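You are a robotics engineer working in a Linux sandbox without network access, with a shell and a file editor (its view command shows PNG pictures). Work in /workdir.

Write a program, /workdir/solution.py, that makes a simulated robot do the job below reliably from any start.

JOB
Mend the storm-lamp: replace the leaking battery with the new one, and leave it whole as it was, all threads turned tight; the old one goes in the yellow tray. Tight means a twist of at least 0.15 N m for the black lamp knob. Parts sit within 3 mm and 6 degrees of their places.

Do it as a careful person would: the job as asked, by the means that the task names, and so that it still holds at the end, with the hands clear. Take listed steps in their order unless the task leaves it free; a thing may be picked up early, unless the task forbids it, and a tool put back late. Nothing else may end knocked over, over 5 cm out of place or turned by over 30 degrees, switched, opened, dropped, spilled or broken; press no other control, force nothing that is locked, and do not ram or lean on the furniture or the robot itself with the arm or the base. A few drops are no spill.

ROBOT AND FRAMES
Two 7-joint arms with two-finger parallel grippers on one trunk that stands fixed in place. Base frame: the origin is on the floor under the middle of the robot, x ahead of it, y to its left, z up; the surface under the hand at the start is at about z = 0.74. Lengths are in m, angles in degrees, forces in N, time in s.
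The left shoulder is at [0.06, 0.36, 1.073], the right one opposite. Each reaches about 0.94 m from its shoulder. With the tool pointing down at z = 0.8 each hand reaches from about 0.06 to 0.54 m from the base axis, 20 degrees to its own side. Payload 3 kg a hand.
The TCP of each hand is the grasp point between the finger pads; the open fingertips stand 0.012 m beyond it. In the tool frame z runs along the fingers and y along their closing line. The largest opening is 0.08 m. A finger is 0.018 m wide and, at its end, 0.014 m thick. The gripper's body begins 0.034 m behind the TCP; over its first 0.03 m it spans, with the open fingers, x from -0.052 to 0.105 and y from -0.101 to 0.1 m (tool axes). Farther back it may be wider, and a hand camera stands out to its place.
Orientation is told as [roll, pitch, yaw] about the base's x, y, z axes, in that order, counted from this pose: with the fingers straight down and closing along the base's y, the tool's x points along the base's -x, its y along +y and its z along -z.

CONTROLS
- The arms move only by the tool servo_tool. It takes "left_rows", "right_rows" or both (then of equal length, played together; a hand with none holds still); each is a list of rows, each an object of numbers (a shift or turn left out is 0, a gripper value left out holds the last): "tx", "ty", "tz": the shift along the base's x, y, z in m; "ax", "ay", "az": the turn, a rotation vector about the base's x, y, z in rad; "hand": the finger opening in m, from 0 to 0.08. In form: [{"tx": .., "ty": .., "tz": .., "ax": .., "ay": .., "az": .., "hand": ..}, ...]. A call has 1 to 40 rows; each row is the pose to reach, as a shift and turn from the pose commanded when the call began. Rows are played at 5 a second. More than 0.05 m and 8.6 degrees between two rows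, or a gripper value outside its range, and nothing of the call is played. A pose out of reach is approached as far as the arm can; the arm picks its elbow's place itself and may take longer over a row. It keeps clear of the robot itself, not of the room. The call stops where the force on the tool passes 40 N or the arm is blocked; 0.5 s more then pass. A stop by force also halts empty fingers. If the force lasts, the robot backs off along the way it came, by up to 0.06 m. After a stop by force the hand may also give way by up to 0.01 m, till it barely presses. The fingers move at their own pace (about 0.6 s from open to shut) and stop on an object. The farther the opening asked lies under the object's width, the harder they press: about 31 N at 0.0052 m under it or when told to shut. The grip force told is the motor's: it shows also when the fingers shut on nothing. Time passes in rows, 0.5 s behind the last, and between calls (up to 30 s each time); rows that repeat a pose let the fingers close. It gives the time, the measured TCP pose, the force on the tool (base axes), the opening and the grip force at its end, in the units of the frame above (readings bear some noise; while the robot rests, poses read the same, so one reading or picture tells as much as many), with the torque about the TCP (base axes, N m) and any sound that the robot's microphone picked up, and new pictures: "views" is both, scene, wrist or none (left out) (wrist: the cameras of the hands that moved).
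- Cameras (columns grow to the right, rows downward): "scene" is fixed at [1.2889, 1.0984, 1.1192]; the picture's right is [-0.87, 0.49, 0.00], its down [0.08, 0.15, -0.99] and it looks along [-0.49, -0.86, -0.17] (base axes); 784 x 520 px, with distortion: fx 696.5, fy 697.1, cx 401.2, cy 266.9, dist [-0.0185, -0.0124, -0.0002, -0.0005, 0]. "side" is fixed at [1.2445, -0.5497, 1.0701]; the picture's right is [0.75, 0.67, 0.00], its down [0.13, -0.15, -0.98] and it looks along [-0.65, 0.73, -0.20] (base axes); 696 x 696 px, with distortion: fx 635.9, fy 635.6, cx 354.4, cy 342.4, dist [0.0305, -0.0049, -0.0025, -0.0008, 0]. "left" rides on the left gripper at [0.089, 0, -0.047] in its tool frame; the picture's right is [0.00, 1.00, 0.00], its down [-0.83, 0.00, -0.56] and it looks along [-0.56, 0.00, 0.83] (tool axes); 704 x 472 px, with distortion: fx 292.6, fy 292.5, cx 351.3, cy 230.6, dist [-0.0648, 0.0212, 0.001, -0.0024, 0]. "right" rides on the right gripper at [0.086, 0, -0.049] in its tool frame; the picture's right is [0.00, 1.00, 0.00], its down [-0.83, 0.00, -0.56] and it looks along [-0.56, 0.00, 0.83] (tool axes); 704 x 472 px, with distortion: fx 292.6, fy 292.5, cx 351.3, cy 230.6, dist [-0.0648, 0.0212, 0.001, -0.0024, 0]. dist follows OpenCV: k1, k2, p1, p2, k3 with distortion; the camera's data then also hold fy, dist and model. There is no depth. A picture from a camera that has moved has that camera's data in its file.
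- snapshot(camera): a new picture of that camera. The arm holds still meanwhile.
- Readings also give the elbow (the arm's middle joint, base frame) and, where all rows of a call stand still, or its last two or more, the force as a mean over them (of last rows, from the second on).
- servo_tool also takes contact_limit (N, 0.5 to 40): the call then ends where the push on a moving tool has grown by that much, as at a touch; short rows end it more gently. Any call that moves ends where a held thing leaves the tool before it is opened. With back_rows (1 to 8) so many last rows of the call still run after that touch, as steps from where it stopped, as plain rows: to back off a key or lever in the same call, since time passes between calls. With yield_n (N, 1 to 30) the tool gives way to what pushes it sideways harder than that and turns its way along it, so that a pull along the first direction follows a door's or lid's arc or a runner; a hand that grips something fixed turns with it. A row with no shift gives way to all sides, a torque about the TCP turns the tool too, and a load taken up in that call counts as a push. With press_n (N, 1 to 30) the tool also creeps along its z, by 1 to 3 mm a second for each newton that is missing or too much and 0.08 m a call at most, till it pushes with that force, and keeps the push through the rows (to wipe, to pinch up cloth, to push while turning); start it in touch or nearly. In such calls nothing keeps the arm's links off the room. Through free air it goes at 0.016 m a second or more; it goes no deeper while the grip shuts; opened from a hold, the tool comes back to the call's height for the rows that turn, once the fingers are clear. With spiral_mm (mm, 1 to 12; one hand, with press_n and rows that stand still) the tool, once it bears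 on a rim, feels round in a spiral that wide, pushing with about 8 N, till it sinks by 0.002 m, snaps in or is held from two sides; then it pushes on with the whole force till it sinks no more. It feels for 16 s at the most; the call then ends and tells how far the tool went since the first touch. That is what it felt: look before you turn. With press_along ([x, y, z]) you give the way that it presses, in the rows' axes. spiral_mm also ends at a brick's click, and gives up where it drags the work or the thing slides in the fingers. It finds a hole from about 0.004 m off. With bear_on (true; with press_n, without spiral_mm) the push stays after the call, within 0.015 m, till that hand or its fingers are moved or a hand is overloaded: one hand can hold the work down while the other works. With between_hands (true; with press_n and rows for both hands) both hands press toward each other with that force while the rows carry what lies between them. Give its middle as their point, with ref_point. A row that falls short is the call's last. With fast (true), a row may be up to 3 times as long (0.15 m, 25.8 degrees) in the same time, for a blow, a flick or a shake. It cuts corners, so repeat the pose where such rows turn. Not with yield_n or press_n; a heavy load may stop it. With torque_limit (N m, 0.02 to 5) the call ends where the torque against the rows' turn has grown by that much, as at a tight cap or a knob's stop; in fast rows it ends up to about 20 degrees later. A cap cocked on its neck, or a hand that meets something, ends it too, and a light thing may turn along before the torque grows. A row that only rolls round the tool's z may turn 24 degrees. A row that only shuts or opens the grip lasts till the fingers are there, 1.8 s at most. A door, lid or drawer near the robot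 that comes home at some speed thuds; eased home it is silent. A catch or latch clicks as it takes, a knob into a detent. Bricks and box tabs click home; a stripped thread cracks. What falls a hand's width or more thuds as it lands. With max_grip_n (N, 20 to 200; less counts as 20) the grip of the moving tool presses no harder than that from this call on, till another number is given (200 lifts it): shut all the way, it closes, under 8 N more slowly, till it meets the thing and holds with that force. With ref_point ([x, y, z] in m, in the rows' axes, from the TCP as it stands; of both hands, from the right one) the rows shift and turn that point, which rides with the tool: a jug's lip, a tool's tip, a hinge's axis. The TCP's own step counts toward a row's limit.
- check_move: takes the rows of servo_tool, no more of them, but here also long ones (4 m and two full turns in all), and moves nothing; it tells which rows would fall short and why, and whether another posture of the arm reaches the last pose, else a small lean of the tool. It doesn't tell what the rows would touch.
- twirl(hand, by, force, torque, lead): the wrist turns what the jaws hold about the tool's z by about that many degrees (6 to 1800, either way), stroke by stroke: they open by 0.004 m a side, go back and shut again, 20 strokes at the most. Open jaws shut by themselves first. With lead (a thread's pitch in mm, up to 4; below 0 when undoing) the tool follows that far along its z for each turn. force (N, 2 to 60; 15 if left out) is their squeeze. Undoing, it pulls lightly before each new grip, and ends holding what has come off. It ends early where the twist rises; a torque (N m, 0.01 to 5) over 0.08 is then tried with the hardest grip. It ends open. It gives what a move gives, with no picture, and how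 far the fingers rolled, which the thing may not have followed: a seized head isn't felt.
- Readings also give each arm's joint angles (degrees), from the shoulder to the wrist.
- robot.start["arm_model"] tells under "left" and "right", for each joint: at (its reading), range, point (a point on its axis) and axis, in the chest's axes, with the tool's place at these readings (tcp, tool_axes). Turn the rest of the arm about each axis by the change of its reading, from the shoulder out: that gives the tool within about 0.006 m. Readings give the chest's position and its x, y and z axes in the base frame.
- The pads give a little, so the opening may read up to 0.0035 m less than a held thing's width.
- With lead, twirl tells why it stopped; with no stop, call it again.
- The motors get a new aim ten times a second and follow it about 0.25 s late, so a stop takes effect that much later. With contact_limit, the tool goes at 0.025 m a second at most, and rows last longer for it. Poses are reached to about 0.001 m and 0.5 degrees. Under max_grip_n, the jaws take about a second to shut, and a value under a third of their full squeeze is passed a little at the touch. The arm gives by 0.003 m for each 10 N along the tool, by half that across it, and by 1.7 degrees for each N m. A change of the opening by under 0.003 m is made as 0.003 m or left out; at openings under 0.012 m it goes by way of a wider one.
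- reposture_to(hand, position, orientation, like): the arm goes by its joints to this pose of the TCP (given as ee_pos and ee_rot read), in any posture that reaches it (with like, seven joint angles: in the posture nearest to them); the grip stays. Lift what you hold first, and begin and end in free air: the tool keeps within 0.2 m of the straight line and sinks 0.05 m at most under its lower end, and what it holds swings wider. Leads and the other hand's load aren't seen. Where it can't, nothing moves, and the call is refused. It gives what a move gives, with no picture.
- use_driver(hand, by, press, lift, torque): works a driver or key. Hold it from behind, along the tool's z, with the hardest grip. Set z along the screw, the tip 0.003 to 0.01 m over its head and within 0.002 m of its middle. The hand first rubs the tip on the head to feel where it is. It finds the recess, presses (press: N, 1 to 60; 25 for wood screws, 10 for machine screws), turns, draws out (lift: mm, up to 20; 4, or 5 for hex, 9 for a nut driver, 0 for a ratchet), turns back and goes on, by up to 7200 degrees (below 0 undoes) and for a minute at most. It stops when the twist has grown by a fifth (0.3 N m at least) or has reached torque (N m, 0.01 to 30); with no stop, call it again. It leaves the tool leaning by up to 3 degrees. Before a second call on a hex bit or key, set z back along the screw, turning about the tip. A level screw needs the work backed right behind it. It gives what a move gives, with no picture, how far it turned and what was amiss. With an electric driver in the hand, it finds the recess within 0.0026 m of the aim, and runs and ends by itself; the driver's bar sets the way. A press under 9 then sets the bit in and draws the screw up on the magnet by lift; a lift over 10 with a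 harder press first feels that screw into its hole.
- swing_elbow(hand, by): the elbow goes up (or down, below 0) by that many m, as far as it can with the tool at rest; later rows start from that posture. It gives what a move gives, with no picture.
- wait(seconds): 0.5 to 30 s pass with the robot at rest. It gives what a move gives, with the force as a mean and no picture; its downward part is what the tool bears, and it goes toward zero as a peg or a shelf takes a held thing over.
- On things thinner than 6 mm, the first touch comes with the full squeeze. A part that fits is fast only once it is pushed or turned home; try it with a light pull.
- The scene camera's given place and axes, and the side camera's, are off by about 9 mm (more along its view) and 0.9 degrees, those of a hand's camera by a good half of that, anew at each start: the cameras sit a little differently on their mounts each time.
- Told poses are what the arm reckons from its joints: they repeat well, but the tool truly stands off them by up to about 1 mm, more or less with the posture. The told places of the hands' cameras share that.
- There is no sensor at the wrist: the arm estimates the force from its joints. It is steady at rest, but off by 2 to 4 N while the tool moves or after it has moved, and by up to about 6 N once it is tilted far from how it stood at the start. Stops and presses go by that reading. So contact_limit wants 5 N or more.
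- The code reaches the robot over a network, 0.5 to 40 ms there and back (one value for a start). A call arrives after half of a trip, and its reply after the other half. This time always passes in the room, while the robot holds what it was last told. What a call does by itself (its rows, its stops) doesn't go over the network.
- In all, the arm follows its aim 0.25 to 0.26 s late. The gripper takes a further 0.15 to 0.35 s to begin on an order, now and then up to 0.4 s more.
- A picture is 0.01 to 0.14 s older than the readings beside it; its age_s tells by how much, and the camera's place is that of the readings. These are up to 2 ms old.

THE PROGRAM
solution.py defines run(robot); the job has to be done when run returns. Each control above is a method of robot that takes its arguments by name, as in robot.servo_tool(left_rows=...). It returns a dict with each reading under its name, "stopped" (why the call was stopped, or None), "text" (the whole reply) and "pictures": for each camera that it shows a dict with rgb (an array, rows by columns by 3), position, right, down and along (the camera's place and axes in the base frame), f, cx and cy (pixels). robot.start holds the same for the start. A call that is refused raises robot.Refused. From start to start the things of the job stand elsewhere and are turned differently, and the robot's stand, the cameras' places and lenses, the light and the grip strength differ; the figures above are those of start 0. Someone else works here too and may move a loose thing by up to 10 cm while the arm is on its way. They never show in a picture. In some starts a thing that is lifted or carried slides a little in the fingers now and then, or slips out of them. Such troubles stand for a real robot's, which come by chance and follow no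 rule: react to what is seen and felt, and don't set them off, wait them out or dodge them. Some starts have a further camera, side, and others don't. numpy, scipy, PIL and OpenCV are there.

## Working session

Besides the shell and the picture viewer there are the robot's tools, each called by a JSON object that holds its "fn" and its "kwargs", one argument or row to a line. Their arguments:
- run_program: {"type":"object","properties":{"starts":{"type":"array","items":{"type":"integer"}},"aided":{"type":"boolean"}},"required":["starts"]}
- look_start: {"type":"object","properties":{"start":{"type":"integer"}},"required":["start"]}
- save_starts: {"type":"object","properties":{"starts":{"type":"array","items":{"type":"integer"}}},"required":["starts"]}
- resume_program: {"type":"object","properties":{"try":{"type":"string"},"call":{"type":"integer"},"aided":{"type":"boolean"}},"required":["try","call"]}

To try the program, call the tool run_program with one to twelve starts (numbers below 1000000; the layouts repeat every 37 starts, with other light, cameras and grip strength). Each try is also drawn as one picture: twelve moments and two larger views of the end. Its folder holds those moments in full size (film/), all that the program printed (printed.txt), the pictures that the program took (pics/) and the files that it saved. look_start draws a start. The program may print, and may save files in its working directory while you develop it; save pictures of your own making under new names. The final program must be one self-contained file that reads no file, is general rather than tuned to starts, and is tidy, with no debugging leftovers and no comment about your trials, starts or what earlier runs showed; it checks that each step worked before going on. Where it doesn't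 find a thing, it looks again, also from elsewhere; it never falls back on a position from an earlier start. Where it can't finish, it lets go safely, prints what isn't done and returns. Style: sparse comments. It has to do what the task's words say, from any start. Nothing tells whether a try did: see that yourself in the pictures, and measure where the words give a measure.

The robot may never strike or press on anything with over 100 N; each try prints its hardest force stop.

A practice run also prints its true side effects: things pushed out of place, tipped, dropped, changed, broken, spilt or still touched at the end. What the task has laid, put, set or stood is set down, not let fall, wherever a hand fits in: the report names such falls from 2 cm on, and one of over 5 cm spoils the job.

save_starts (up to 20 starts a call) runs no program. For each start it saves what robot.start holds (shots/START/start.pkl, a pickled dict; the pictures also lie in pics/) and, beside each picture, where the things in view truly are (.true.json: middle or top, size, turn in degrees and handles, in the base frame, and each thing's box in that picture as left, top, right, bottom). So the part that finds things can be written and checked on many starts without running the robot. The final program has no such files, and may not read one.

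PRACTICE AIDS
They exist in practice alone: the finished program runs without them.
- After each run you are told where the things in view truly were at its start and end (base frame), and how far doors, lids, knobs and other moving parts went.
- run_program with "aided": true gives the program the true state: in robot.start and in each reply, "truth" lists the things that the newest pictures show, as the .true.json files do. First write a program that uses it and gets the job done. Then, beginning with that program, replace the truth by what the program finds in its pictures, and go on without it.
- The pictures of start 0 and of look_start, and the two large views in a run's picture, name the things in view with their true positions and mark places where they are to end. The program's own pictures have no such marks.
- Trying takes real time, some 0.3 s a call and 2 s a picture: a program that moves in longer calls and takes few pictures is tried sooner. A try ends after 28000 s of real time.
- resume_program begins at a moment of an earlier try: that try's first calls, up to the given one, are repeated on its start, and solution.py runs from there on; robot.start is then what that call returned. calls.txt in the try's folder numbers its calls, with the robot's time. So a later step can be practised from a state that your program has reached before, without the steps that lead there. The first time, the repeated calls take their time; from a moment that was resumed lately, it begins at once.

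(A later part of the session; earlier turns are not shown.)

```bash
cd /workdir && cat src/10_geometry.py src/20_model.py
```

```text
"""Mend the storm-lamp: strip it, swap the battery, rebuild it and tighten the knob."""
import itertools
from collections import namedtuple

import cv2
import numpy as np
from scipy import ndimage
from scipy.spatial import ConvexHull
from scipy.spatial.transform import Rotation

TABLE = 0.74
UP = np.array([0.0, 0.0, 1.0])
DOWN = np.diag([-1.0, 1.0, -1.0])


class Trouble(Exception):
    """A step could not be done."""


class Dropped(Trouble):
    def __init__(self, arm, body):
        super().__init__(f"the {body.name} slipped out of the fingers")
        self.arm, self.body = arm, body


# ---------------------------------------------------------------- geometry

def rot(axis, degrees):
    angle = np.radians(np.asarray(degrees, float))
    i, j = {"x": (1, 2), "y": (2, 0), "z": (0, 1)}[axis]
    R = np.zeros(angle.shape + (3, 3))
    R[..., 3 - i - j, 3 - i - j] = 1
    R[..., i, i] = R[..., j, j] = np.cos(angle)
    R[..., j, i] = np.sin(angle)
    R[..., i, j] = -np.sin(angle)
    return R


def rotvec(R):
    return Rotation.from_matrix(R).as_rotvec()


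def rotmat(vector):
    return Rotation.from_rotvec(vector).as_matrix()


def pose(position=(0, 0, 0), R=None):
    T = np.eye(4)
    T[:3, 3] = position
    if R is not None:
        T[:3, :3] = R
    return T


def inverse(T):
    return np.linalg.inv(T)


def apply(T, points):
    return points @ T[:3, :3].T + T[:3, 3]


def shifted(T, by):
    return pose(T[:3, 3] + by, T[:3, :3])


def raised(T, by):
    return shifted(T, by * UP)


def turned(T, degrees):
    return pose(T[:3, 3], rot("z", degrees) @ T[:3, :3])


def upright(x, y, yaw=0.0, z=TABLE):
    return pose((x, y, z), rot("z", yaw))


def tool(yaw, lean=0.0):
    """Tool orientation; with a positive lean the camera is on the hand's upper side."""
    return rot("z", yaw) @ rot("y", lean) @ DOWN


def heading(T):
    return np.degrees(np.arctan2(-T[0, 1], T[1, 1]))


def tilt(T):
    return np.degrees(np.arccos(np.clip(T[2, 2], -1, 1)))


def wrap(degrees):
    return (degrees + 180) % 360 - 180


def norm(v):
    return np.sqrt(np.sum(np.square(v), -1))


def unit(v):
    return v / np.maximum(norm(v), 1e-12)[..., None]


def apart(A, B):
    return norm(A[:3, 3] - B[:3, 3])


def between(A, B, step, degrees, turn=None):
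    """Poses from A (left out) to B; turn chooses the way round about the vertical."""
    if turn is None:
        turn = wrap(heading(B) - heading(A))
    swing = rotvec(rot("z", -turn) @ B[:3, :3] @ A[:3, :3].T)
    count = int(np.ceil(max(apart(A, B) / step, (abs(turn) + np.degrees(norm(swing))) / degrees, 1e-9)))
    return [pose(A[:3, 3] + t * (B[:3, 3] - A[:3, 3]), rot("z", t * turn) @ rotmat(t * swing) @ A[:3, :3])
            for t in np.arange(1, count + 1) / count]


def circle(count):
    angle = np.arange(count) * 2 * np.pi / count
    return np.stack([np.cos(angle), np.sin(angle), 0 * angle], -1)


def extrude(across, along):
    return np.hypot(np.maximum(across, 0), np.maximum(along, 0)) + np.minimum(np.maximum(across, along), 0)


# ---------------------------------------------------------------- the things on the table
# Each shape has its origin in the middle of its foot.

def block(half_x, half_y, low, high, x=0.0, y=0.0):
    return np.array([(x + i * half_x, y + j * half_y, z) for z in (low, high)
                     for i, j in ((1, 1), (-1, 1), (-1, -1), (1, -1))])


def loop(corners):
    return list(zip(corners, np.roll(corners, -1, 0)))


class Shape:
    """Convex pieces, which hide and obstruct, and the rims, walls and straight edges that a camera sees."""

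    def __init__(self, colour, profile=(), rims=(), pieces=(), edges=(), marks=(), core=0.0, spots=()):
        self.colour, self.core = colour, core
        self.rims, self.edges, self.marks, self.spots = rims, edges, marks, spots
        self.drums = [(max(r0, r1), z0, z1) for (r0, z0), (r1, z1) in zip(profile, profile[1:]) if z1 > z0]
        self.walls = [(a, b) for a, b in zip(profile, profile[1:]) if abs(b[0] - a[0]) < 0.3 * (b[1] - a[1])]
        self.boxes = [(p.min(0), p.max(0)) for p in pieces]
        cones = [np.vstack([circle(24) * r0 + z0 * UP, circle(24) * r1 + z1 * UP])
                 for (r0, z0), (r1, z1) in zip(profile, profile[1:]) if z1 > z0]
        self.planes = [np.unique(ConvexHull(p).equations.round(6), axis=0) for p in cones + list(pieces)]
        skin = [circle(int(5 + 240 * r * k)) * r * k + z * UP for r, low, high in self.drums for k in (1, 0.5)
                for z in np.linspace(low, high, 2 + int((high - low) / 0.04))[:1 if k < 1 else None]]
        skin += [np.array(list(itertools.product(*np.linspace(low, high, 3).T))) for low, high in self.boxes]
        self.skin = np.vstack(skin)
        self.radius, self.height = norm(self.skin[:, :2]).max(), self.skin[:, 2].max()

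    def distance(self, p):
        found = [extrude(np.hypot(p[..., 0], p[..., 1]) - r, abs(p[..., 2] - (low + high) / 2) - (high - low) / 2)
                 for r, low, high in self.drums]
        for low, high in self.boxes:
            out = np.abs(p - (low + high) / 2) - (high - low) / 2
            found.append(extrude(extrude(out[..., 0], out[..., 1]), out[..., 2]))
        return np.min(found, 0)

    def outline(self, eye, spacing):
        """Points on the edges as seen from the eye, each with its direction and a point inside the edge."""
        found = []
        for r, z in self.rims:
            ring = circle(int(np.clip(2 * np.pi * r / spacing, 10, 90)))
            found.append((ring * r + z * UP, np.cross(UP, ring), 0 * ring + z * UP))
        lines = [(a, b, inner) for inner, edges in self.edges for a, b in edges]
        for (r0, z0), (r1, z1) in self.walls:
            graze = (r0 + (r1 - r0) * (eye[2] - z0) / (z1 - z0)) / (norm(eye[:2]) + 1e-9)
            for side in (1, -1) if abs(graze) < 0.8 else ():
                out = rot("z", np.degrees(np.arctan2(eye[1], eye[0]) + side * np.arccos(graze)))[:, 0]
                lines.append((r0 * out + z0 * UP, r1 * out + z1 * UP, (z0 + z1) / 2 * UP))
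        for a, b, inner in lines:
            seen = norm(np.cross(b - a, unit(eye - (a + b) / 2)))
            if seen > 0.25 * norm(b - a):
                count = int(np.clip(seen / spacing, 1, 30))
                points = a + (0.08 + 0.84 * (np.arange(count)[:, None] + 0.5) / count) * (b - a)
                found.append((points, 0 * points + unit(b - a), 0 * points + inner))
        return [np.vstack(column) for column in zip(*found)]


class Leaflet(Shape):
    HALF_WIDTH = 0.21
    SECTION = np.array([(-0.0965, 0), (0.0965, 0), (0.056, 0.265)])
    RED_PRINT = [(-0.154, 0.04), (0.054, 0.04), (0.13, 0.04), (0.184, 0.04), (-0.051, 0.018), (-0.154, 0.097),
                 (0.054, 0.097), (0.157, 0.097), (0.054, 0.19), (0.157, 0.175)]

    def __init__(self):
        corners = np.array([(x, y, z) for x in (self.HALF_WIDTH, -self.HALF_WIDTH) for y, z in self.SECTION])
        face = corners[[0, 2, 5, 3]]
        foot, slope = self.SECTION[0], unit(self.SECTION[2] - self.SECTION[0])
        disc = np.array([(0.157 + x, *(foot + (0.065 + y) * slope)) for x, y, _ in 0.047 * circle(16)])
        super().__init__(None, pieces=[corners], edges=[(face.mean(0), loop(face)), (disc.mean(0), loop(disc))],
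                         marks=(0, 0.265), spots=[(x, *(foot + up * slope)) for x, up in self.RED_PRINT])

    def distance(self, p):
        edges, inside = [], True
        for a, b in loop(self.SECTION):
            e, d = b - a, p[..., 1:] - a
            edges.append(norm(d - np.clip(d @ e / (e @ e), 0, 1)[..., None] * e))
            inside = inside & (e[0] * d[..., 1] > e[1] * d[..., 0])
        return extrude(np.where(inside, -1, 1) * np.min(edges, 0), abs(p[..., 0]) - self.HALF_WIDTH)


def box_shape(colour, half_x, half_y, height):
    c = block(half_x, half_y, 0, height)
    return Shape(colour, pieces=[c], edges=[(c.mean(0), loop(c[:4]) + loop(c[4:]) + list(zip(c[:4], c[4:])))],
                 marks=(height,))


def tray_shape(half_x, half_y, height):
    walls = [block(0.002, half_y, 0, height, x=side * (half_x - 0.002)) for side in (1, -1)]
    walls += [block(half_x, 0.002, 0, height, y=side * (half_y - 0.002)) for side in (1, -1)]
    return Shape("yellow", pieces=walls + [block(half_x, half_y, 0, TRAY_FLOOR)],
                 edges=[(height * UP, loop(block(half_x, half_y, 0, height)[4:]))], marks=(height,))


ROD_TOP = 0.182
TRAY_FLOOR = 0.004
SHAPES = {
    "base": Shape("dark", [(0.0565, 0), (0.0573, 0.003), (0.0587, 0.018), (0.054, 0.026), (0.003, 0.026), (0.003, ROD_TOP)],
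                  rims=[(0.0573, 0.003), (0.0587, 0.018), (0.0472, 0.033), (0.003, ROD_TOP)], marks=(0.018,), core=0.005),
    "housing": Shape("red", [(0.055, 0), (0.0547, 0.0372), (0.051, 0.0415), (0.012, 0.0415), (0.012, 0.1)],
                     rims=[(0.055, 0), (0.0547, 0.0372), (0.0254, 0.0415), (0.012, 0.1), (0.0036, 0.1)],
                     marks=(0.0372,), core=0.027),
    "globe": Shape(None, [(0.029, 0), (0.029, 0.075)],
                   rims=[(0.029, 0), (0.0275, 0), (0.029, 0.075), (0.0275, 0.075)], marks=(0, 0.075)),
    "hood": Shape("red", [(0.025, 0), (0.025, 0.007), (0.047, 0.007), (0.047, 0.0093), (0.0149, 0.02), (0.0149, 0.0346)],
                  rims=[(0.047, 0.0093), (0.0149, 0.0346), (0.0034, 0.0346)], marks=(0.0093,), core=0.005),
    "knob": Shape("dark", [(0.009, 0), (0.009, 0.0125), (0.0138, 0.0125), (0.0138, 0.0224), (0.004, 0.025)],
                  rims=[(0.009, 0), (0.0138, 0.0125), (0.0138, 0.0224)], marks=(0.0125, 0.0224)),
    "old battery": box_shape(None, 0.013, 0.02, 0.034),
    "new battery": box_shape("blue", 0.013, 0.02, 0.034),
    "board": box_shape("wood", 0.06, 0.04, 0.008),
    "tray": tray_shape(0.06, 0.045, 0.022),
    "leaflet": Leaflet(),
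}
# Where each part sits in the whole lamp, from the foot of the base.
SEATS = {"housing": pose(0.026 * UP), "globe": pose(0.068 * UP), "hood": pose(0.136 * UP), "knob": pose(0.171 * UP)}
POCKET = pose((0.024, 0, 0.026))


class Body:
    def __init__(self, name, T):
        self.name, self.pose, self.shape = name, T, SHAPES[name]

    @property
    def xy(self):
        return self.pose[:2, 3]

    def local(self, points):
        return (points - self.pose[:3, 3]) @ self.pose[:3, :3]

    def distance(self, points):
        return self.shape.distance(self.local(points))


def blocked(planes, points, eye, margin):
    """Which points a convex piece, grown by the margin, hides from the eye."""
    at = points @ planes[:, :3].T + planes[:, 3] - margin
    rate = (eye - points) @ planes[:, :3].T
    t = -at / np.where(abs(rate) < 1e-12, 1e-12, rate)
    return np.where(rate < 0, t, 0).max(-1, initial=0) < np.where(rate >= 0, t, 1).min(-1, initial=1)


class World:
    """The known things, and maps of the table: how much bare room each cell has, and how far other heaps are."""
    LOW, HIGH, CELL = np.array([0.2, -0.8]), np.array([1.1, 0.8]), 0.01

    def __init__(self):
        self.bodies = {}
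        self.floor = TABLE + 0.29
        self.room = self.heaps = None

    def others(self, *names):
        return [body for body in self.bodies.values() if body.name not in names]

    def distance(self, points, skip=()):
        """Distance from the points to the nearest obstacle that is not named in skip."""
        found = [body.distance(points) for body in self.others(*skip)]
        found.append(np.full(points.shape[:-1], 1.0) if "table" in skip else points[..., 2] - self.floor)
        if self.heaps is not None:
            cells = np.moveaxis(points - np.r_[self.LOW, TABLE], -1, 0) / self.CELL
            found.append(ndimage.map_coordinates(self.heaps, cells, order=1, cval=1.0))
        return np.min(found, 0)
```

```bash
cd /workdir && cat src/30_arm.py
```

```text
# ---------------------------------------------------------------- arms

UPPER_ARM = np.array([0.0825, 0, 0.316])
FOREARM = np.array([-0.0825, 0, 0.384])
WRIST = np.array([-0.088, 0, 0.207])
LIMITS = np.array([[-164, 164], [-99, 99], [-164, 164], [28, 170], [-164, 164], [-33, 155], [-209, 119]], float)

FINGER_ROOM = 0.022

# Collision spheres (x, y, z, radius): on the upper arm, at the elbow, on the forearm, at the wrist, on the hand.
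LINK_SPHERES = [np.array(s, float) for s in (
    [(0, 0, 0.2, 0.065), (0.03, 0, 0.26, 0.07)],
    [(0, -0.055, 0, 0.062), (0, 0.055, 0, 0.062), (-0.045, 0, 0.04, 0.07)],
    [(0, 0, -0.3, 0.065), (0, 0, -0.25, 0.063), (0, 0, -0.2, 0.055), (0, 0.04, -0.17, 0.04),
     (0, 0.065, -0.125, 0.035), (0, 0.08, -0.08, 0.035), (0, 0.075, -0.04, 0.045), (0, 0.07, 0, 0.058),
     (0, 0, 0, 0.058)],
    [(-0.045, 0, 0, 0.055), (-0.088, 0, -0.02, 0.055), (-0.088, 0, 0.04, 0.05), (-0.088, 0, 0.08, 0.058)])]
HAND_SPHERES = np.array(
    [(0, y, z, 0.028) for y in (-0.076, -0.04, 0, 0.04, 0.076) for z in (-0.06, -0.082)]
    + [(0.096, 0, -0.065, 0.019), (0.06, 0, -0.08, 0.012), (-0.038, 0, -0.063, 0.022), (-0.038, 0, -0.085, 0.022)])


class Kinematics:
    def __init__(self, side, chest):
        left = side == "left"
        self.shoulder = np.asarray(chest) + [0.06, 0.36 if left else -0.36, 0]
        self.signs = np.array([-1, 1, -1, 1, -1, 1, -1.0]) if left else np.ones(7)

    def chain(self, q):
        """The links' orientations, and the places of elbow, wrist and TCP."""
        q = q * self.signs
        F = list(itertools.accumulate((rot(axis, q[..., i]) for i, axis in enumerate("zyzyzyz")), np.matmul))
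        elbow = self.shoulder + F[2] @ UPPER_ARM
        wrist = elbow + F[3] @ FOREARM
        return F, elbow, wrist, wrist + F[5] @ WRIST

    def solve(self, T, step=5.0):
        """All postures that reach T, sampled along the last joint."""
        q7 = np.arange(LIMITS[6, 0] + 6, LIMITS[6, 1] - 5, step) * self.signs[6]
        R6 = T[:3, :3] @ rot("z", -q7)
        v = T[:3, 3] - R6 @ WRIST - self.shoulder
        bend = (np.sum(v * v, -1) - UPPER_ARM @ UPPER_ARM - FOREARM @ FOREARM) / (2 * norm(UPPER_ARM) * norm(FOREARM))
        q4 = np.degrees(np.arccos(np.clip(bend, -1, 1)) + np.arctan2(UPPER_ARM[0], UPPER_ARM[2])
                        - np.arctan2(FOREARM[0], FOREARM[2]))
        v4 = FOREARM + rot("y", -q4) @ UPPER_ARM
        v6 = np.einsum("nji,nj->ni", R6, v)
        ratio = v4[:, 2] / np.hypot(v6[:, 0], v6[:, 2])
        found = []
        for branch in (1, -1):
            q6 = np.degrees(branch * np.arccos(np.clip(ratio, -1, 1)) - np.arctan2(v6[:, 0], v6[:, 2]))
            q6 = (q6 + 90) % 360 - 90
            v5 = np.einsum("nij,nj->ni", rot("y", q6), v6)
            q5 = wrap(np.degrees(np.arctan2(v4[:, 1], v4[:, 0]) - np.arctan2(v5[:, 1], v5[:, 0])))
            M = R6 @ rot("y", -q6) @ rot("z", -q5) @ rot("y", -q4)
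            flip = np.where(M[:, 0, 2] >= 0, 1.0, -1.0)
            q1 = np.degrees(np.arctan2(flip * M[:, 1, 2], flip * M[:, 0, 2]))
            q2 = flip * np.degrees(np.arccos(np.clip(M[:, 2, 2], -1, 1)))
            q3 = np.degrees(np.arctan2(flip * M[:, 2, 1], -flip * M[:, 2, 0]))
            q = np.stack([q1, q2, q3, q4, q5, q6, q7], -1) * self.signs
            found.append(q[(bend < 1) & (abs(ratio) < 1) & (self.slack(q) > 5)])
        return np.concatenate(found)

    def follow(self, q, T):
        """Where the servo, which moves the joints as little as it can, takes postures q; and which get there."""
        for _ in range(3):
            F, elbow, wrist, tcp = self.chain(q)
            axes = np.stack([F[i][..., 1 if i % 2 else 2] for i in range(7)], 1) * self.signs[:, None]
            pivots = np.stack([self.shoulder + 0 * tcp] * 3 + [elbow, wrist, wrist, tcp], 1)
            J = np.concatenate([np.cross(axes, tcp[:, None] - pivots), axes], -1)
            miss = np.hstack([T[:3, 3] - tcp, rotvec(T[:3, :3] @ F[6].swapaxes(1, 2))])
            q = q + np.degrees(J @ np.linalg.solve(J.swapaxes(1, 2) @ J + 1e-6 * np.eye(6), miss[..., None]))[..., 0]
        return q, norm(miss) < 0.002

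    @staticmethod
    def slack(q):
        return np.minimum(q - LIMITS[:, 0], LIMITS[:, 1] - q).min(-1)

    def spheres(self, q):
        F, elbow, wrist, _ = self.chain(q)
        links = zip((self.shoulder, elbow, wrist, wrist), F[2:6], LINK_SPHERES)
        centres = [np.expand_dims(origin, -2) + s[:, :3] @ R.swapaxes(-1, -2) for origin, R, s in links]
        return np.concatenate(centres, -2), np.concatenate(LINK_SPHERES)[:, 3]


class Arm:
    LEAST_GAP = 0.004

    def __init__(self, robot, side, world):
        self.robot, self.side, self.world = robot, side, world
        self.kin = Kinematics(side, robot.start["chest position"])
        self.outward = 1 if side == "left" else -1
        self.mount, self.doubt = np.eye(4), 0.006
        self.held = None
        self.read(robot.start)

    def read(self, reply):
        R = Rotation.from_euler("xyz", reply[self.side + "_ee_rot"], degrees=True).as_matrix() @ DOWN
        self.pose = pose(reply[self.side + "_ee_pos"], R)
        self.q = np.array(reply[self.side + "_joint angles"], float)
        self.opening = reply[self.side + "_opening"]
        self.force = np.array(reply[self.side + "_force"])
        self.torque = np.array(reply[self.side + "_wrist_torque"])
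        if self.held:
            self.held.pose = self.pose @ self.in_hand
            if self.opening < 0.55 * self.held_width:
                body, self.held = self.held, None
                raise Dropped(self, body)
        return reply["stopped"]

    # ---- clearance

    def hand_spheres(self, opening=None, load=True):
        half = (self.opening if opening is None else opening) / 2
        fingers = [(0, side * (half + y), z, r) for side in (1, -1)
                   for y, z, r in ((0.007, 0.002, 0.011), (0.012, -0.018, 0.016))]
        spheres = np.vstack([HAND_SPHERES, fingers])
        if self.held and load:
            skin = apply(self.in_hand, self.held.shape.skin)
            spheres = np.vstack([spheres, np.column_stack([skin, np.full(len(skin), 0.003)])])
        return spheres

    def distance(self, points, skip=()):
        return self.world.distance(points, (*skip, self.held.name) if self.held else skip)

    def hand_gap(self, T, skip=(), opening=None):
        """The hand's clearance at T; at work, with things to skip, it need only stay off the table."""
        spheres = self.hand_spheres(opening, load=not skip)
        centres = apply(T, spheres[:, :3])
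        if np.min(centres[:, 2] - spheres[:, 3]) < TABLE + 0.002:
            return 0.0
        return np.min(self.distance(centres, skip) - spheres[:, 3])

    def link_gap(self, q):
        centres, radii = self.kin.spheres(q)
        return np.min(self.distance(centres) - radii, -1) - 0.005

    def risk(self, q, hand_gap, least=LEAST_GAP):
        """How poor postures q are: near things, near a joint's limit or with a low elbow."""
        gap = np.minimum(self.link_gap(q), hand_gap)
        slack = self.kin.slack(q)
        cost = (np.exp(-np.maximum(gap, -0.05) / 0.012) + 0.6 * np.exp(-np.maximum(slack, 0) / 7)
                + 6 * np.maximum(1.3 - self.kin.chain(q)[1][..., 2], 0) ** 2)
        return np.where((gap > least) & (slack > 4), cost, np.inf)

    def rate(self, line, skip=(), opening=None, step=5.0):
        """The postures at line[0], and for each its worst risk as the servo runs along the line."""
        start = q = self.kin.solve(line[0], step)
        if not len(q) or not len(self.kin.solve(line[-1], step)) or self.hand_gap(line[-1], skip, opening) < self.LEAST_GAP:
            return q[:0], np.zeros(0)
        worst = self.risk(q, self.hand_gap(line[0], opening=opening))
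        for A, B in zip(line, line[1:]):
            for T in between(A, B, 0.05, 30):
                fine = np.isfinite(worst)
                start, q, worst = start[fine], q[fine], worst[fine]
                if len(q):
                    q, reached = self.kin.follow(q, T)
                    worst = np.maximum(worst, np.where(reached, self.risk(q, self.hand_gap(T, skip, opening)), np.inf))
        fine = np.isfinite(worst)
        return start[fine], worst[fine]

    def cost(self, line, skip=(), opening=None):
        return self.rate(line, skip, opening, 10.0)[1].min(initial=np.inf)

    # ---- moves through free air

    def corridors(self, goal):
        """Candidate tool paths to the goal, the plainest first."""
        start, shortest = self.pose, wrap(heading(goal) - heading(self.pose))
        top = max(start[2, 3], goal[2, 3])
        across = unit(np.cross(UP, goal[:3, 3] - start[:3, 3] + 1e-6))
        detours = sorted(itertools.product((0, 0.03, 0.07, 0.12, 0.18, 0.25, 0.32), (0, 0.05, 0.12), (0, 0.12, -0.12)),
                         key=lambda d: d[0] + 1.5 * d[1] + abs(d[2]))
        for rise, pull, swerve in detours:
            if rise and top + rise > 1.25:
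                continue
            a, b = (shifted(T, (top + rise - T[2, 3]) * UP + swerve * across
                            + pull * unit((self.kin.shoulder - T[:3, 3]) * [1, 1, 0])) for T in (start, goal))
            for turn in (shortest, shortest - np.copysign(360, shortest)):
                path = between(start, a, 0.035, 12) + between(a, b, 0.035, 12, turn) + between(b, goal, 0.035, 12)
                yield path, 0.3 * (rise + pull + abs(swerve))

    def thread(self, path, ends, end_risk, least):
        """The cheapest run of postures along a tool path that ends in one of the given postures."""
        gaps = []
        for T in path[:-1]:
            gaps.append(self.hand_gap(T))
            if gaps[-1] <= least:
                return np.inf, None
        layers, total, worst = [(self.q[None], None)], np.zeros(1), np.zeros(1)
        for i, T in enumerate(path):
            last = i == len(path) - 1
            q = ends if last else self.kin.solve(T)
            if not len(q):
                return np.inf, None
            risk = end_risk if last else self.risk(q, gaps[i], least)
            before = layers[-1][0]
            jump = (np.abs(q[:, None] - before) * [0.15, 1, 0.15, 1, 0.7, 1, 1]).max(-1)
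            jump += 200 * norm(self.kin.chain(q)[1][:, None] - self.kin.chain(before)[1])
            cost = total + np.where(jump < 45, (jump / 60) ** 2, np.inf)
            link = cost.argmin(1)
            total, worst = cost.min(1) + risk * (12 if last else 1), np.maximum(worst[link], risk)
            if not np.isfinite(total).any():
                return np.inf, None
            layers.append((q, link))
        index = total.argmin()
        score, postures = worst[index], []
        for q, link in layers[:0:-1]:
            postures.insert(0, q[index])
            index = link[index]
        return score, postures

    def passable(self, a, b, gap):
        """Whether the joints may go straight from posture a to b."""
        t = np.linspace(0, 1, 3 + int(np.abs(b - a).max() / 2))[:, None]
        q = a + t * (b - a)
        F, _, _, tcp = self.kin.chain(q)
        spheres = self.hand_spheres()
        centres = tcp[:, None] + spheres[:, :3] @ F[6].swapaxes(1, 2)
        sway = norm(F[6][:, 2] - (F[6][0, 2] + t * (F[6][-1, 2] - F[6][0, 2]))).max()
        stray = norm(tcp - (tcp[0] + t * (tcp[-1] - tcp[0]))).max()
        return (stray < 0.04 and (sway < 0.1 or not self.held)
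                and min(np.min(self.distance(centres) - spheres[:, 3]), self.link_gap(q).min()) > gap)

    def travel(self, line, skip=(), opening=None):
        """Go to line[0], in a posture from which the servo can run along the rest of the line."""
        ends, end_risk = self.rate(line, skip, opening)
        if not len(ends):
            raise Trouble(f"the {self.side} arm can't reach {line[-1][:3, 3].round(2)}")
        gap_now = min(self.hand_gap(self.pose), self.link_gap(self.q))
        good = max(end_risk.min(), np.exp(-max(gap_now, 0) / 0.012)) + 0.12
        best = (np.inf, None, None)
        for tried, (path, extra) in enumerate(self.corridors(line[0])):
            score, postures = self.thread(path, ends, end_risk, min(self.LEAST_GAP, gap_now - 0.003))
            if score + extra < best[0]:
                best = (score + extra, path, postures)
            if best[0] < good + extra + 0.005 * tried:
                break
        _, path, postures = best
        if path is None:
            raise Trouble(f"the {self.side} arm finds no clear way to {line[0][:3, 3].round(2)}")
        gaps = [gap_now] + [min(self.hand_gap(T), self.link_gap(q)) for T, q in zip(path, postures)]
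        done = 0
        while done < len(path):
            reach = next((k for k in range(len(path), done + 1, -1)
                          if self.passable(self.q, postures[k - 1], min(0.035, min(gaps[done:k + 1]) - 0.004))), done + 1)
            self.reposture(path[reach - 1], postures[reach - 1])
            done = reach

    def reposture(self, T, q):
        angles = Rotation.from_matrix(T[:3, :3] @ DOWN).as_euler("xyz", degrees=True)
        try:
            stopped = self.read(self.robot.reposture_to(hand=self.side, position=T[:3, 3].tolist(),
                                                        orientation=angles.tolist(), like=q.tolist()))
        except self.robot.Refused:
            stopped = self.glide(T)
        if apart(self.pose, T) > 0.012:
            raise Trouble(f"the {self.side} arm was held up on its way ({stopped})")

    def rest(self):
        home = pose((0.42, 0.44 * self.outward, 1.2), tool(0))
        if apart(self.pose, home) > 0.02:
            self.travel([home])

    # ---- straight moves

    def servo(self, rows, **options):
        return self.read(self.robot.servo_tool(**{self.side + "_rows": rows}, **options))

    def glide(self, target, step=0.025, **options):
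        rows = [np.r_[T[:3, 3] - self.pose[:3, 3], rotvec(T[:3, :3] @ self.pose[:3, :3].T)]
                for T in between(self.pose, target, max(step, apart(self.pose, target) / 39), 8)]
        return self.servo([dict(zip(("tx", "ty", "tz", "ax", "ay", "az"), row.tolist())) for row in rows], **options)

    def feel_way(self, target, step=0.005, limit=8):
        """Go straight to the target unless something is in the way; tell whether it got there."""
        for _ in range(3):
            way, before = unit(target[:3, 3] - self.pose[:3, 3]), self.force
            if not self.glide(target, step, contact_limit=limit) or (before - self.force) @ way > limit / 2:
                break
        return apart(self.pose, target) < 0.002

    def roll(self, degrees, step=20, lead=0.0, **options):
        """Turn about the vertical, rising by the lead for each turn; tell why it stopped, if it did."""
        calls = int(np.ceil(abs(degrees) / min(170, 38 * step)))
        for _ in range(calls):
            angles = np.linspace(0, degrees / calls, 1 + int(np.ceil(abs(degrees) / calls / step)))[1:].tolist()
            stopped = self.servo([{"az": a * np.pi / 180, "tz": lead * a / 360} for a in angles], **options)
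            if stopped:
                return stopped
        return None

    def set_fingers(self, opening, **options):
        self.servo([{"hand": float(np.clip(opening, 0, 0.08))}] * 2, **options)

    def grasp(self, width, force=200):
        """Shut the fingers; tell whether they hold something of that width."""
        self.set_fingers(0, max_grip_n=force)
        return abs(self.opening - width) < 0.004

    def hold(self, body, grip):
        self.held, self.in_hand, self.held_width = body, inverse(grip), self.opening

    def release(self):
        self.held = None
        self.set_fingers(self.opening + FINGER_ROOM)

    def look(self):
        return View(self.robot.snapshot(camera=self.side)["pictures"][self.side], self)
```

```bash
cd /workdir && cat src/40_vision.py
```

```text
# ---------------------------------------------------------------- vision

def ramp(value, low, high):
    return np.clip((value - low) / (high - low), 0, 1)


def likeness(rgb, colour, light):
    """How well colours fit a thing's colour, from 0 to 1; light is the table's brightness."""
    r, g, b = np.moveaxis(rgb, -1, 0)
    total = r + g + b + 0.04
    hue = (g - b) / np.maximum(r - b, 1e-3)
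    if colour == "red":
        return ramp((r - g) / total, 0.09, 0.16) * ramp(hue, 0.36, 0.24)
    if colour == "blue":
        return ramp((b - r) / total, 0.1, 0.2)
    if colour == "yellow":
        return ramp((g - b) / total, 0.14, 0.22) * ramp(hue, 0.58, 0.68)
    if colour == "wood":
        return ramp((r - b) / total, 0.09, 0.14) * ramp((r - b) / total, 0.36, 0.3) * ramp(hue, 0.4, 0.5)
    if colour == "dark":
        return ramp(total / (3 * light), 0.62, 0.45) * ramp(np.ptp(rgb, axis=-1) / total, 0.2, 0.12)
    return np.ones_like(r)


MOUNT_SPREAD = np.array([0.004, 0.004, 0.009, 0.008, 0.008, 0.008])
FINGER = [ConvexHull(p).equations for p in (
    block(0.009, 0.007, -0.009, 0.012, y=0.007),
    np.vstack([block(0.009, 0.005, -0.009, -0.004, y=0.011), block(0.011, 0.009, -0.04, -0.034, y=0.024)]))]


class View:
    """A picture from a hand's camera."""

    def __init__(self, picture, arm):
        self.arm, self.tool, self.opening = arm, arm.pose, arm.opening
        self.rgb = cv2.GaussianBlur(np.asarray(picture["rgb"], np.float32) / 255, (0, 0), 0.6)
        self.told = pose(picture["position"], rotmat(rotvec(np.array([picture[k] for k in ("right", "down", "along")]).T)))
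        self.focal = np.array([picture["f"], picture.get("fy", picture["f"])])
        self.centre = np.array([picture["cx"], picture["cy"]])
        self.lens = picture.get("dist", [0] * 5)
        self.light = np.percentile(self.rgb[::8, ::8].mean(-1), 75)

    @property
    def camera(self):
        return self.told @ self.arm.mount

    def project(self, points):
        """Pixels of the points, and which of them lie in the picture."""
        c = apply(inverse(self.camera), points)
        x, y = np.moveaxis(np.clip(c[..., :2] / np.maximum(c[..., 2:], 1e-6), -2, 2), -1, 0)
        k1, k2, p1, p2, k3 = self.lens
        r2 = x * x + y * y
        gain = 1 + r2 * (k1 + r2 * (k2 + r2 * k3))
        uv = np.stack([x * gain + 2 * p1 * x * y + p2 * (r2 + 2 * x * x),
                       y * gain + 2 * p2 * x * y + p1 * (r2 + 2 * y * y)], -1) * self.focal + self.centre
        size = np.array(self.rgb.shape[1::-1])
        return uv, (c[..., 2] > 0.02) & (r2 < 2.6) & np.all((uv > 4) & (uv < size - 5), -1)

    def sample(self, uv, image=None):
        image = self.rgb if image is None else image
        return cv2.remap(image, uv.astype(np.float32), None, cv2.INTER_LINEAR, borderMode=cv2.BORDER_REPLICATE)

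    def clear(self, points, bodies, own=None):
        """Which points neither the fingers nor the bodies hide."""
        eye = self.camera[:3, 3]
        hidden = np.zeros(points.shape[:-1], bool)
        in_tool, eye_in_tool = apply(inverse(self.tool), points), apply(inverse(self.tool), eye)
        for side, planes in itertools.product((1, -1), FINGER):
            p, e = (v * [1, side, 1] - [0, self.opening / 2, 0] for v in (in_tool, eye_in_tool))
            hidden |= blocked(planes, p, e, self.arm.doubt)
        for body in bodies:
            if body is not own or body.name != "globe":
                for planes in body.shape.planes:
                    hidden |= blocked(planes, body.local(points), body.local(eye), -0.0004 if body is own else 0.0007)
        return ~hidden

    def unobstructed(self, plane, scene):
        """For a level grid: where the line of sight runs down to the table without meeting anything known."""
        eye, coarse = self.camera[:3, 3], plane[1::3, 1::3]
        ends = eye + (coarse - eye) * (eye[2] - TABLE) / np.maximum(eye[2] - coarse[..., 2:], 0.01)
        clear = np.pad(self.clear(ends, scene).repeat(3, 0).repeat(3, 1), (0, 1), mode="edge")
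        return clear[:plane.shape[0], :plane.shape[1]] & self.project(plane)[1]

    def flatten(self, plane, colour, scene):
        """The picture, or its likeness to a colour, laid on a level grid; and where that is in plain sight."""
        image = 0.3 * likeness(self.rgb, colour, self.light) if colour else self.rgb
        blur = 0.5 * norm(plane[1, 0] - plane[0, 0]) * self.focal[0] / max(self.camera[2, 3] - plane[0, 0, 2], 0.08)
        flat = self.sample(self.project(plane)[0], cv2.GaussianBlur(image.astype(np.float32), (0, 0), blur))
        return np.atleast_3d(flat), self.unobstructed(plane, scene)

    def edges(self, body, others, reach):
        """For the body's visible edge points: their place, and the picture's edges within reach pixels across them."""
        eye = self.camera[:3, 3]
        points, along, inner = body.shape.outline(body.local(eye), 5 * norm(eye - body.pose[:3, 3]) / self.focal[0])
        points, along, inner = apply(body.pose, points), along @ body.pose[:3, :3].T, apply(body.pose, inner)
        uv, inside = self.project(points)
        keep = inside & self.clear(points, [body] + others, body)
        if not keep.any():
            return None
        points, along, inner, uv = points[keep], along[keep], inner[keep], uv[keep]
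        tangent = unit(self.project(points + 1e-4 * along)[0] - uv)
        normal = tangent[:, ::-1] * [1, -1]
        normal *= np.sign(np.sum(normal * (uv - self.project(points + 0.02 * (inner - points))[0]), -1) + 1e-12)[:, None]
        steps = np.arange(-reach - 4, reach + 5)
        line = uv[:, None] + steps[:, None] * normal[:, None]
        colours = np.mean([self.sample(line + k * tangent[:, None]) for k in (-1.6, 0, 1.6)], 0)
        slope = norm(colours[:, 2:] - colours[:, :-2]) / 2
        before, here, after = slope[:, 2:-4], slope[:, 3:-3], slope[:, 4:-2]
        place = steps[4:-4] + 0.5 * (before - after) / np.minimum(before - 2 * here + after, -1e-6)
        fits = likeness(colours, body.shape.colour, self.light)[:, 1:-7]
        fits[norm(body.local(points)[:, :2]) < body.shape.core] = 1
        weight = ((here > before) & (here >= after)) * here ** 2 / (here ** 2 + 0.02 ** 2) * (0.25 + 0.75 * fits)
        c = apply(inverse(self.camera), points)
        pull = np.column_stack([normal, -np.sum(normal * c[:, :2], -1) / c[:, 2]]) * self.focal[0] / c[:, 2:]
        return points, c, pull, np.clip(place, -reach - 1, reach + 1), weight


def twist(vector, about=np.zeros(3)):
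    R = rotmat(vector[3:])
    return pose(about - R @ about + vector[:3], R)


def fit(bodies, views, scene, freedom, reach=14, axes=np.eye(3), calibrate=False):
    """Move the bodies as one till their edges lie on those in the views; tell how many points match, and their share.

    freedom: how far they may shift (m) along the axes and turn (degrees) about them.
    calibrate: also correct the mount of the views' camera.
    """
    arm = views[0].arm
    spread = np.r_[freedom[:3], np.radians(freedom[3:]), MOUNT_SPREAD * calibrate]
    total = np.r_[np.zeros(6), arm.mount[:3, 3], rotvec(arm.mount[:3, :3])] / np.where(spread > 0, spread, np.inf)
    scene = [b for b in scene if b.name not in [own.name for own in bodies]] + bodies
    match = np.zeros(0)
    for span in sorted({reach, max(reach * 2 // 3, 3), max(reach // 3, 3), 3}, reverse=True) + [2]:
        middle = apply(bodies[0].pose, bodies[0].shape.height / 2 * UP)
        rows = []
        for view, body in itertools.product(views, bodies):
            found = view.edges(body, [b for b in scene if b is not body], span)
            if found:
                points, c, pull, place, weight = found
                world_pull = pull @ view.camera[:3, :3].T
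                rows.append((np.hstack([world_pull @ axes, np.cross(points - middle, world_pull) @ axes,
                                        -pull, -np.cross(c, pull)]) * spread, place, weight))
        if not rows:
            return 0.0, 0.0
        J, place, weight = (np.vstack(column) for column in zip(*rows))
        step = np.zeros(12)
        for width in np.geomspace(max(span / 2, 1), max(span / 4, 0.8), 8):
            vote = weight * np.exp(-0.5 * ((place - (J @ step)[:, None]) / width) ** 2)
            match = vote.sum(1)
            aim = (vote * place).sum(1) / np.maximum(match, 1e-9)
            trust = match / (match + 0.25) / (1.5 + 0.5 * width) ** 2
            step = np.linalg.solve(J.T @ (J * trust[:, None]) + np.eye(12), J.T @ (trust * aim) - total)
        total += step
        move = step * spread
        for body in bodies:
            body.pose = twist(np.r_[axes @ move[:3], axes @ move[3:6]], middle) @ body.pose
        arm.mount = arm.mount @ twist(move[6:])
    match = np.minimum(match / 0.6, 1)
    return match.sum(), match.mean()


def level_grid(low, high, cell, z):
    xs, ys = (np.arange(a, b + cell / 2, cell) for a, b in zip(low, high))
    return np.stack(np.meshgrid(xs, ys, [z], indexing="ij"), -1)[:, :, 0]


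def candidates(name, views, scene, low, high, cell, foot=TABLE, count=4):
    """Likely upright poses of a thing between two corners, from its level edges and red spots in flattened views."""
    shape = SHAPES[name]
    pad = int(shape.radius / cell) + 2
    grid = level_grid(np.subtract(low, pad * cell), np.add(high, pad * cell), cell, foot)
    points, along, _ = shape.outline(10 * UP, 1.5 * cell)
    template = []
    for z in shape.marks:
        field = 0
        for view in views:
            flat, seen = view.flatten(grid + z * UP, shape.colour, scene)
            slope = np.gradient(flat, axis=0) + 1j * np.gradient(flat, axis=1)
            field = field + seen * (slope ** 2).sum(-1) / ((abs(slope) ** 2).sum(-1) + 0.025 ** 2)
        field = ndimage.gaussian_filter(field, 0.8)
        template += [(p, -field * (t[0] - 1j * t[1]) ** 2, 2) for p, t in zip(points, along)
                     if abs(p[2] - z) < 1e-4 and abs(t[2]) < 0.01]
    for p in np.array(shape.spots):
        reds = [view.flatten(grid + p[2] * UP, "red", scene) for view in views]
        template.append((p, 20 * ndimage.gaussian_filter(sum(flat[..., 0] * seen for flat, seen in reds), 0.8), 0))
    yaws = [0] if shape.rims else np.arange(0, 360 if shape.spots else 180, np.clip(90 * cell / shape.radius, 3, 12))
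    scores = np.zeros((len(yaws), grid.shape[0] - 2 * pad, grid.shape[1] - 2 * pad))
    for (score, yaw), (p, field, folds) in itertools.product(zip(scores, yaws), template):
        i, j = pad + np.round((rot("z", yaw) @ p)[:2] / cell).astype(int)
        score += (field[i:i + score.shape[0], j:j + score.shape[1]] * np.exp(-1j * folds * np.radians(yaw))).real
    peaks = np.argwhere((scores == ndimage.maximum_filter(scores, 5, mode=("wrap", "nearest", "nearest"))) & (scores > 0))
    peaks = peaks[np.argsort(-scores[tuple(peaks.T)])[:count]]
    return [pose(grid[i + pad, j + pad], rot("z", yaws[k])) for k, i, j in peaks]


VOLTAGE_PRINT = [[(-3.8, -4.3), (-3.8, 4.1), (-8.5, -2), (-2.3, -2)], [(2, 4.1), (5, -4.3), (8.2, 4.1)]]


def print_match(battery, view):
    """How well the "4 V" on a battery's top matches, if it reads along the battery's x."""
    cell = 0.0005
    top = apply(battery.pose, level_grid((-0.013, -0.009), (0.013, 0.009), cell, battery.shape.height))
    uv, inside = view.project(top)
    if not np.all(inside & view.clear(top, [])):
        return 0.0
    strokes = np.zeros((43, 27), np.float32)
    for line in VOLTAGE_PRINT:
        cv2.polylines(strokes, [np.round(np.array(line)[:, ::-1] / 1000 / cell + [13, 21]).astype(np.int32)], False, 1, 2)
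    strokes = cv2.GaussianBlur(strokes, (0, 0), 1.3)
    return cv2.matchTemplate(view.sample(uv)[..., 0].copy(), strokes, cv2.TM_CCOEFF_NORMED).max()


def plainness(view, scene):
    """For each pixel, whether it has the colour of the bare table."""
    grid = level_grid((0.5, -0.5), (1.0, 0.5), 0.01, TABLE)
    usual = np.median(view.sample(view.project(grid)[0])[view.unobstructed(grid, scene)], 0)
    relative = cv2.GaussianBlur(view.rgb, (0, 0), 1) / usual
    level = relative.mean(-1)
    return ((np.ptp(relative, axis=-1) < 0.17 * level + 0.03) & (level > 0.42)).astype(np.uint8)


def map_table(world, views):
    """Find where the table is bare, and carve out the heaps of whatever else lies on it."""
    scene = list(world.bodies.values())
    grid = level_grid(world.LOW, world.HIGH, world.CELL, TABLE)
    masks = [plainness(view, scene) for view in views]

    def votes(z, grow):
        seen = np.array([view.unobstructed(grid + z * UP, scene) for view in views])
        plain = [view.sample(view.project(grid + z * UP)[0], cv2.erode(mask, np.ones((grow, grow), np.uint8)))
                 for view, mask in zip(views, masks)]
        return seen.sum(0), (seen * plain).sum(0)

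    seen, plain = votes(0, 1)
    patches = ndimage.label(ndimage.binary_opening((plain >= 2) & (plain >= 0.6 * seen), iterations=2))[0]
    bare = patches == np.argmax(np.bincount(patches.ravel())[1:]) + 1
    top = cv2.fillConvexPoly(np.zeros(bare.shape, np.uint8), cv2.convexHull(np.argwhere(bare)[:, ::-1].astype(np.int32)), 1)
    known = np.min([body.distance(grid) for body in scene], 0) < 0.02
    layers = [ndimage.binary_erosion(top, iterations=2) & (seen >= 2) & (plain <= 0.2 * seen) & ~known]
    for z in np.arange(1, 30) * world.CELL:
        seen, plain = votes(z, 3) if layers[-1].any() else (0, 0)
        layers.append(ndimage.binary_opening(layers[-1] & (seen >= 1) & (plain == 0)))
    world.room = (ndimage.distance_transform_edt(bare) - 0.5) * world.CELL
    world.heaps = (ndimage.distance_transform_edt(~np.stack(layers, -1)) - 1) * world.CELL if layers[1].any() else None
    world.floor = TABLE
```

```bash
cd /workdir && cat src/50_scene.py
```

```text
# ---------------------------------------------------------------- keeping track of things

FIXED = (0, 0, 0, 0, 0, 0)
SLIDING = (0.01, 0.01, 0.001, 0, 0, 0)
TURNING = (0.01, 0.01, 0.001, 0, 0, 5)
ROCKING = (0.01, 0.01, 0.004, 8, 8, 5)
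TABLE_AREA = np.array([(0.3, -0.7), (1.15, 0.7)])
SURVEYS = [[((0.66, 0.1, 1.17), -20, 5), ((0.7, 0.42, 1.17), -40, 15)],
           [((0.5, 0.12, 1.2), 20, 0), ((0.72, 0.25, 1.15), -70, 10), ((0.55, 0.5, 1.2), 30, 10)]]


class Scene(World):
    """The world as the hands' cameras find it. The stack names what sits on the lamp's base, from below."""

    def __init__(self):
        super().__init__()
        self.stack, self.seats = list(SEATS), dict(SEATS)

    @property
    def lamp(self):
        return [self.bodies[name] for name in ["base"] + self.stack]

    def restack(self):
        for name in self.stack:
            self.bodies[name].pose = self.bodies["base"].pose @ self.seats[name]

    def best_fit(self, group, starts, views, reach=14):
        """Fit the group from each start (a pose of its first body, a freedom); keep the best if it is a good one."""
        scene = self.others(*[body.name for body in group])
        found = []
        for T, freedom in starts:
            copies = [Body(body.name, T @ inverse(group[0].pose) @ body.pose) for body in group]
            count, share = fit(copies, views, scene, freedom, reach)
            found.append((count * share * (0.85 if freedom is ROCKING else 1), share, copies))
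        score, share, copies = max(found, key=lambda f: f[0], default=(0, 0, None))
        if score < 8 or share < (0.3 if len(views) > 2 else 0.42):
            return False
        for body, copy in zip(group, copies):
            body.pose = copy.pose
        return True

    def locate(self, body, views, area=None):
        """Find a thing in an area, or about where it was; of the lamp, all that is on its base."""
        known = area is None
        group = self.lamp if body.name in ["base"] + self.stack else [body]
        key = max(group, key=lambda b: (b.shape.radius > 0.04, b.pose[2, 3]))
        rise = key.pose[2, 3] - group[0].pose[2, 3]
        area = body.xy + [[-0.13], [0.13]] if known else area
        cell = np.clip(key.shape.radius / 10, 0.002 if known else 0.004, 0.008)
        found = candidates(key.name, views, self.others(*[b.name for b in group]), *area, cell, TABLE + rise,
                           1 if body.name == "leaflet" else 3)
        poses = [group[0].pose] * known + [turned(raised(T, -rise), heading(group[0].pose) * bool(key.shape.rims)) for T in found]
        turns = not group[-1].shape.rims
        starts = [(T, TURNING if turns else SLIDING) for T in poses]
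        if group[0].name == "new battery" and "board" in self.bodies:
            rocked = [pose((0, 0, 0.005), rot(axis, by)) for axis in "xy" for by in (15, -15)]
            for T in poses:
                if self.bodies["board"].distance(T[:3, 3]) < 0.03:
                    T = upright(*T[:2, 3], heading(T))
                    starts += [(raised(T, 0.008), TURNING)] + [(T @ R, ROCKING) for R in rocked]
        return self.best_fit(group, starts, views, 14 if known else 8)

    def discover(self, name, views):
        """Look for a thing anywhere on the table, and keep it if it is there."""
        fresh = ["base"] + self.stack if name == "base" else [name]
        self.bodies.update({n: Body(n, upright(0, 0) @ self.seats.get(n, pose())) for n in fresh})
        if self.locate(self.bodies[name], views, TABLE_AREA):
            return True
        for n in fresh:
            del self.bodies[n]
        return False

    def survey(self, arms, views, names, needed):
        """Find the named things, if need be from further places."""
        for places in SURVEYS + [None]:
            if len(views) > 2:
                missing = [name for name in names if name not in self.bodies and not self.discover(name, views)]
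                if not set(missing) & set(needed):
                    return
                if places is None:
                    raise Trouble(f"the {missing[0]} is not to be seen")
                if places is SURVEYS[0]:
                    continue
            for arm in arms:
                for (x, y, z), yaw, lean in places:
                    arm.travel([pose((x, y * arm.outward, z), tool(yaw * arm.outward, lean))])
                    views.append(arm.look())
                arm.rest()
                views.append(arm.look())

    def look_around(self, arm, point):
        """Pictures of a point on the table from up to three sides."""
        views = []
        for side in (0, 120, 240):
            options = [pose(np.r_[point, TABLE + height] + 0.08 * rot("z", side)[:, 0], tool(yaw, 25))
                       for yaw in range(0, 360, 45) for height in (0.2, 0.3)]
            try:
                arm.travel([min(options, key=lambda T: arm.cost([T]))])
                views.append(arm.look())
            except Dropped:
                raise
            except Trouble:
                continue
        return views

    def track(self, arm, body, view):
        """Bring a thing's pose up to date; tell how far it had moved, or infinity if the hand left to find it."""
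        before = body.pose
        if self.locate(body, [view]):
            return apart(before, body.pose)
        arm.feel_way(raised(arm.pose, max(TABLE + 0.13 - arm.pose[2, 3], 0.03)))
        views = self.look_around(arm, body.xy)
        if not views or not (self.locate(body, views) or self.locate(body, views, TABLE_AREA)):
            raise Trouble(f"the {body.name} is not to be seen")
        return np.inf

    def check_hold(self, arm, view):
        """See how the held thing sits in the fingers."""
        body = arm.held
        copy = Body(body.name, body.pose)
        across = arm.pose[:3, 1]
        axes = np.column_stack([np.cross(across, UP), across, UP])
        count, share = fit([copy], [view], self.others(body.name), (0.003, 0.0007, 0.003, 0.7, 3, 0), 14, axes)
        if share > 0.4:
            body.pose, arm.in_hand = copy.pose, inverse(arm.pose) @ copy.pose

    def read_print(self, battery, view):
        """Turn a battery's frame so that its print reads along x, as it does outward in the pocket."""
        other = Body(battery.name, battery.pose @ turned(pose(), 180))
        if print_match(other, view) > max(print_match(battery, view), 0.6):
            battery.pose = other.pose

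    def find_pocket(self, view):
        """Find on which side of the rod the old battery stands."""
        base, battery = self.bodies["base"], Body("old battery", self.bodies["base"].pose)
        scores = {}
        for yaw in range(0, 360, 6):
            battery.pose = base.pose @ turned(pose(), yaw) @ POCKET
            found = view.edges(battery, self.others(), 2)
            scores[yaw] = np.minimum(found[4].sum(1), 1).sum() if found else 0
        likely = sorted(scores, key=scores.get)[-6:]
        if not self.best_fit([battery], [(base.pose @ turned(pose(), yaw) @ POCKET, (0.001, 0.001, 0, 0, 0, 3))
                                         for yaw in likely], [view], 5):
            return False
        seat = turned(pose(), heading(battery.pose) - heading(base.pose)) @ POCKET
        self.seats.update({"old battery": seat, "new battery": seat})
        self.bodies[battery.name] = battery
        self.stack.append(battery.name)
        self.restack()
        return True

    def lamp_rise(self, view, lift):
        """Whether the lamp has come along with a lift of the hand."""
        scores = [fit([Body(b.name, raised(b.pose, z)) for b in self.lamp], [view], self.others(),
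                      (0.001, 0.001, 0.001, 0, 0, 0), 5)[0] for z in (0, lift)]
        return scores[1] > scores[0]

    def free_spots(self, body, reserved=()):
        """Bare places for a thing, each with a cost for a tight fit and for lying in reserved space."""
        spots = level_grid(self.LOW, self.HIGH, self.CELL, TABLE)[::2, ::2].reshape(-1, 3)
        room = np.min([self.room[::2, ::2].ravel()]
                      + [self.distance(spots + z * UP, ("table", body.name)) for z in (0.004, body.shape.height)], 0)
        room -= body.shape.radius
        spots, cost = spots[room > 0.012], np.exp(-room[room > 0.012] / 0.02)
        if len(reserved):
            cost += 1.5 * np.any(body.shape.distance(reserved[:, :3] - spots[:, None]) < reserved[:, 3], -1)
        return spots, cost
```

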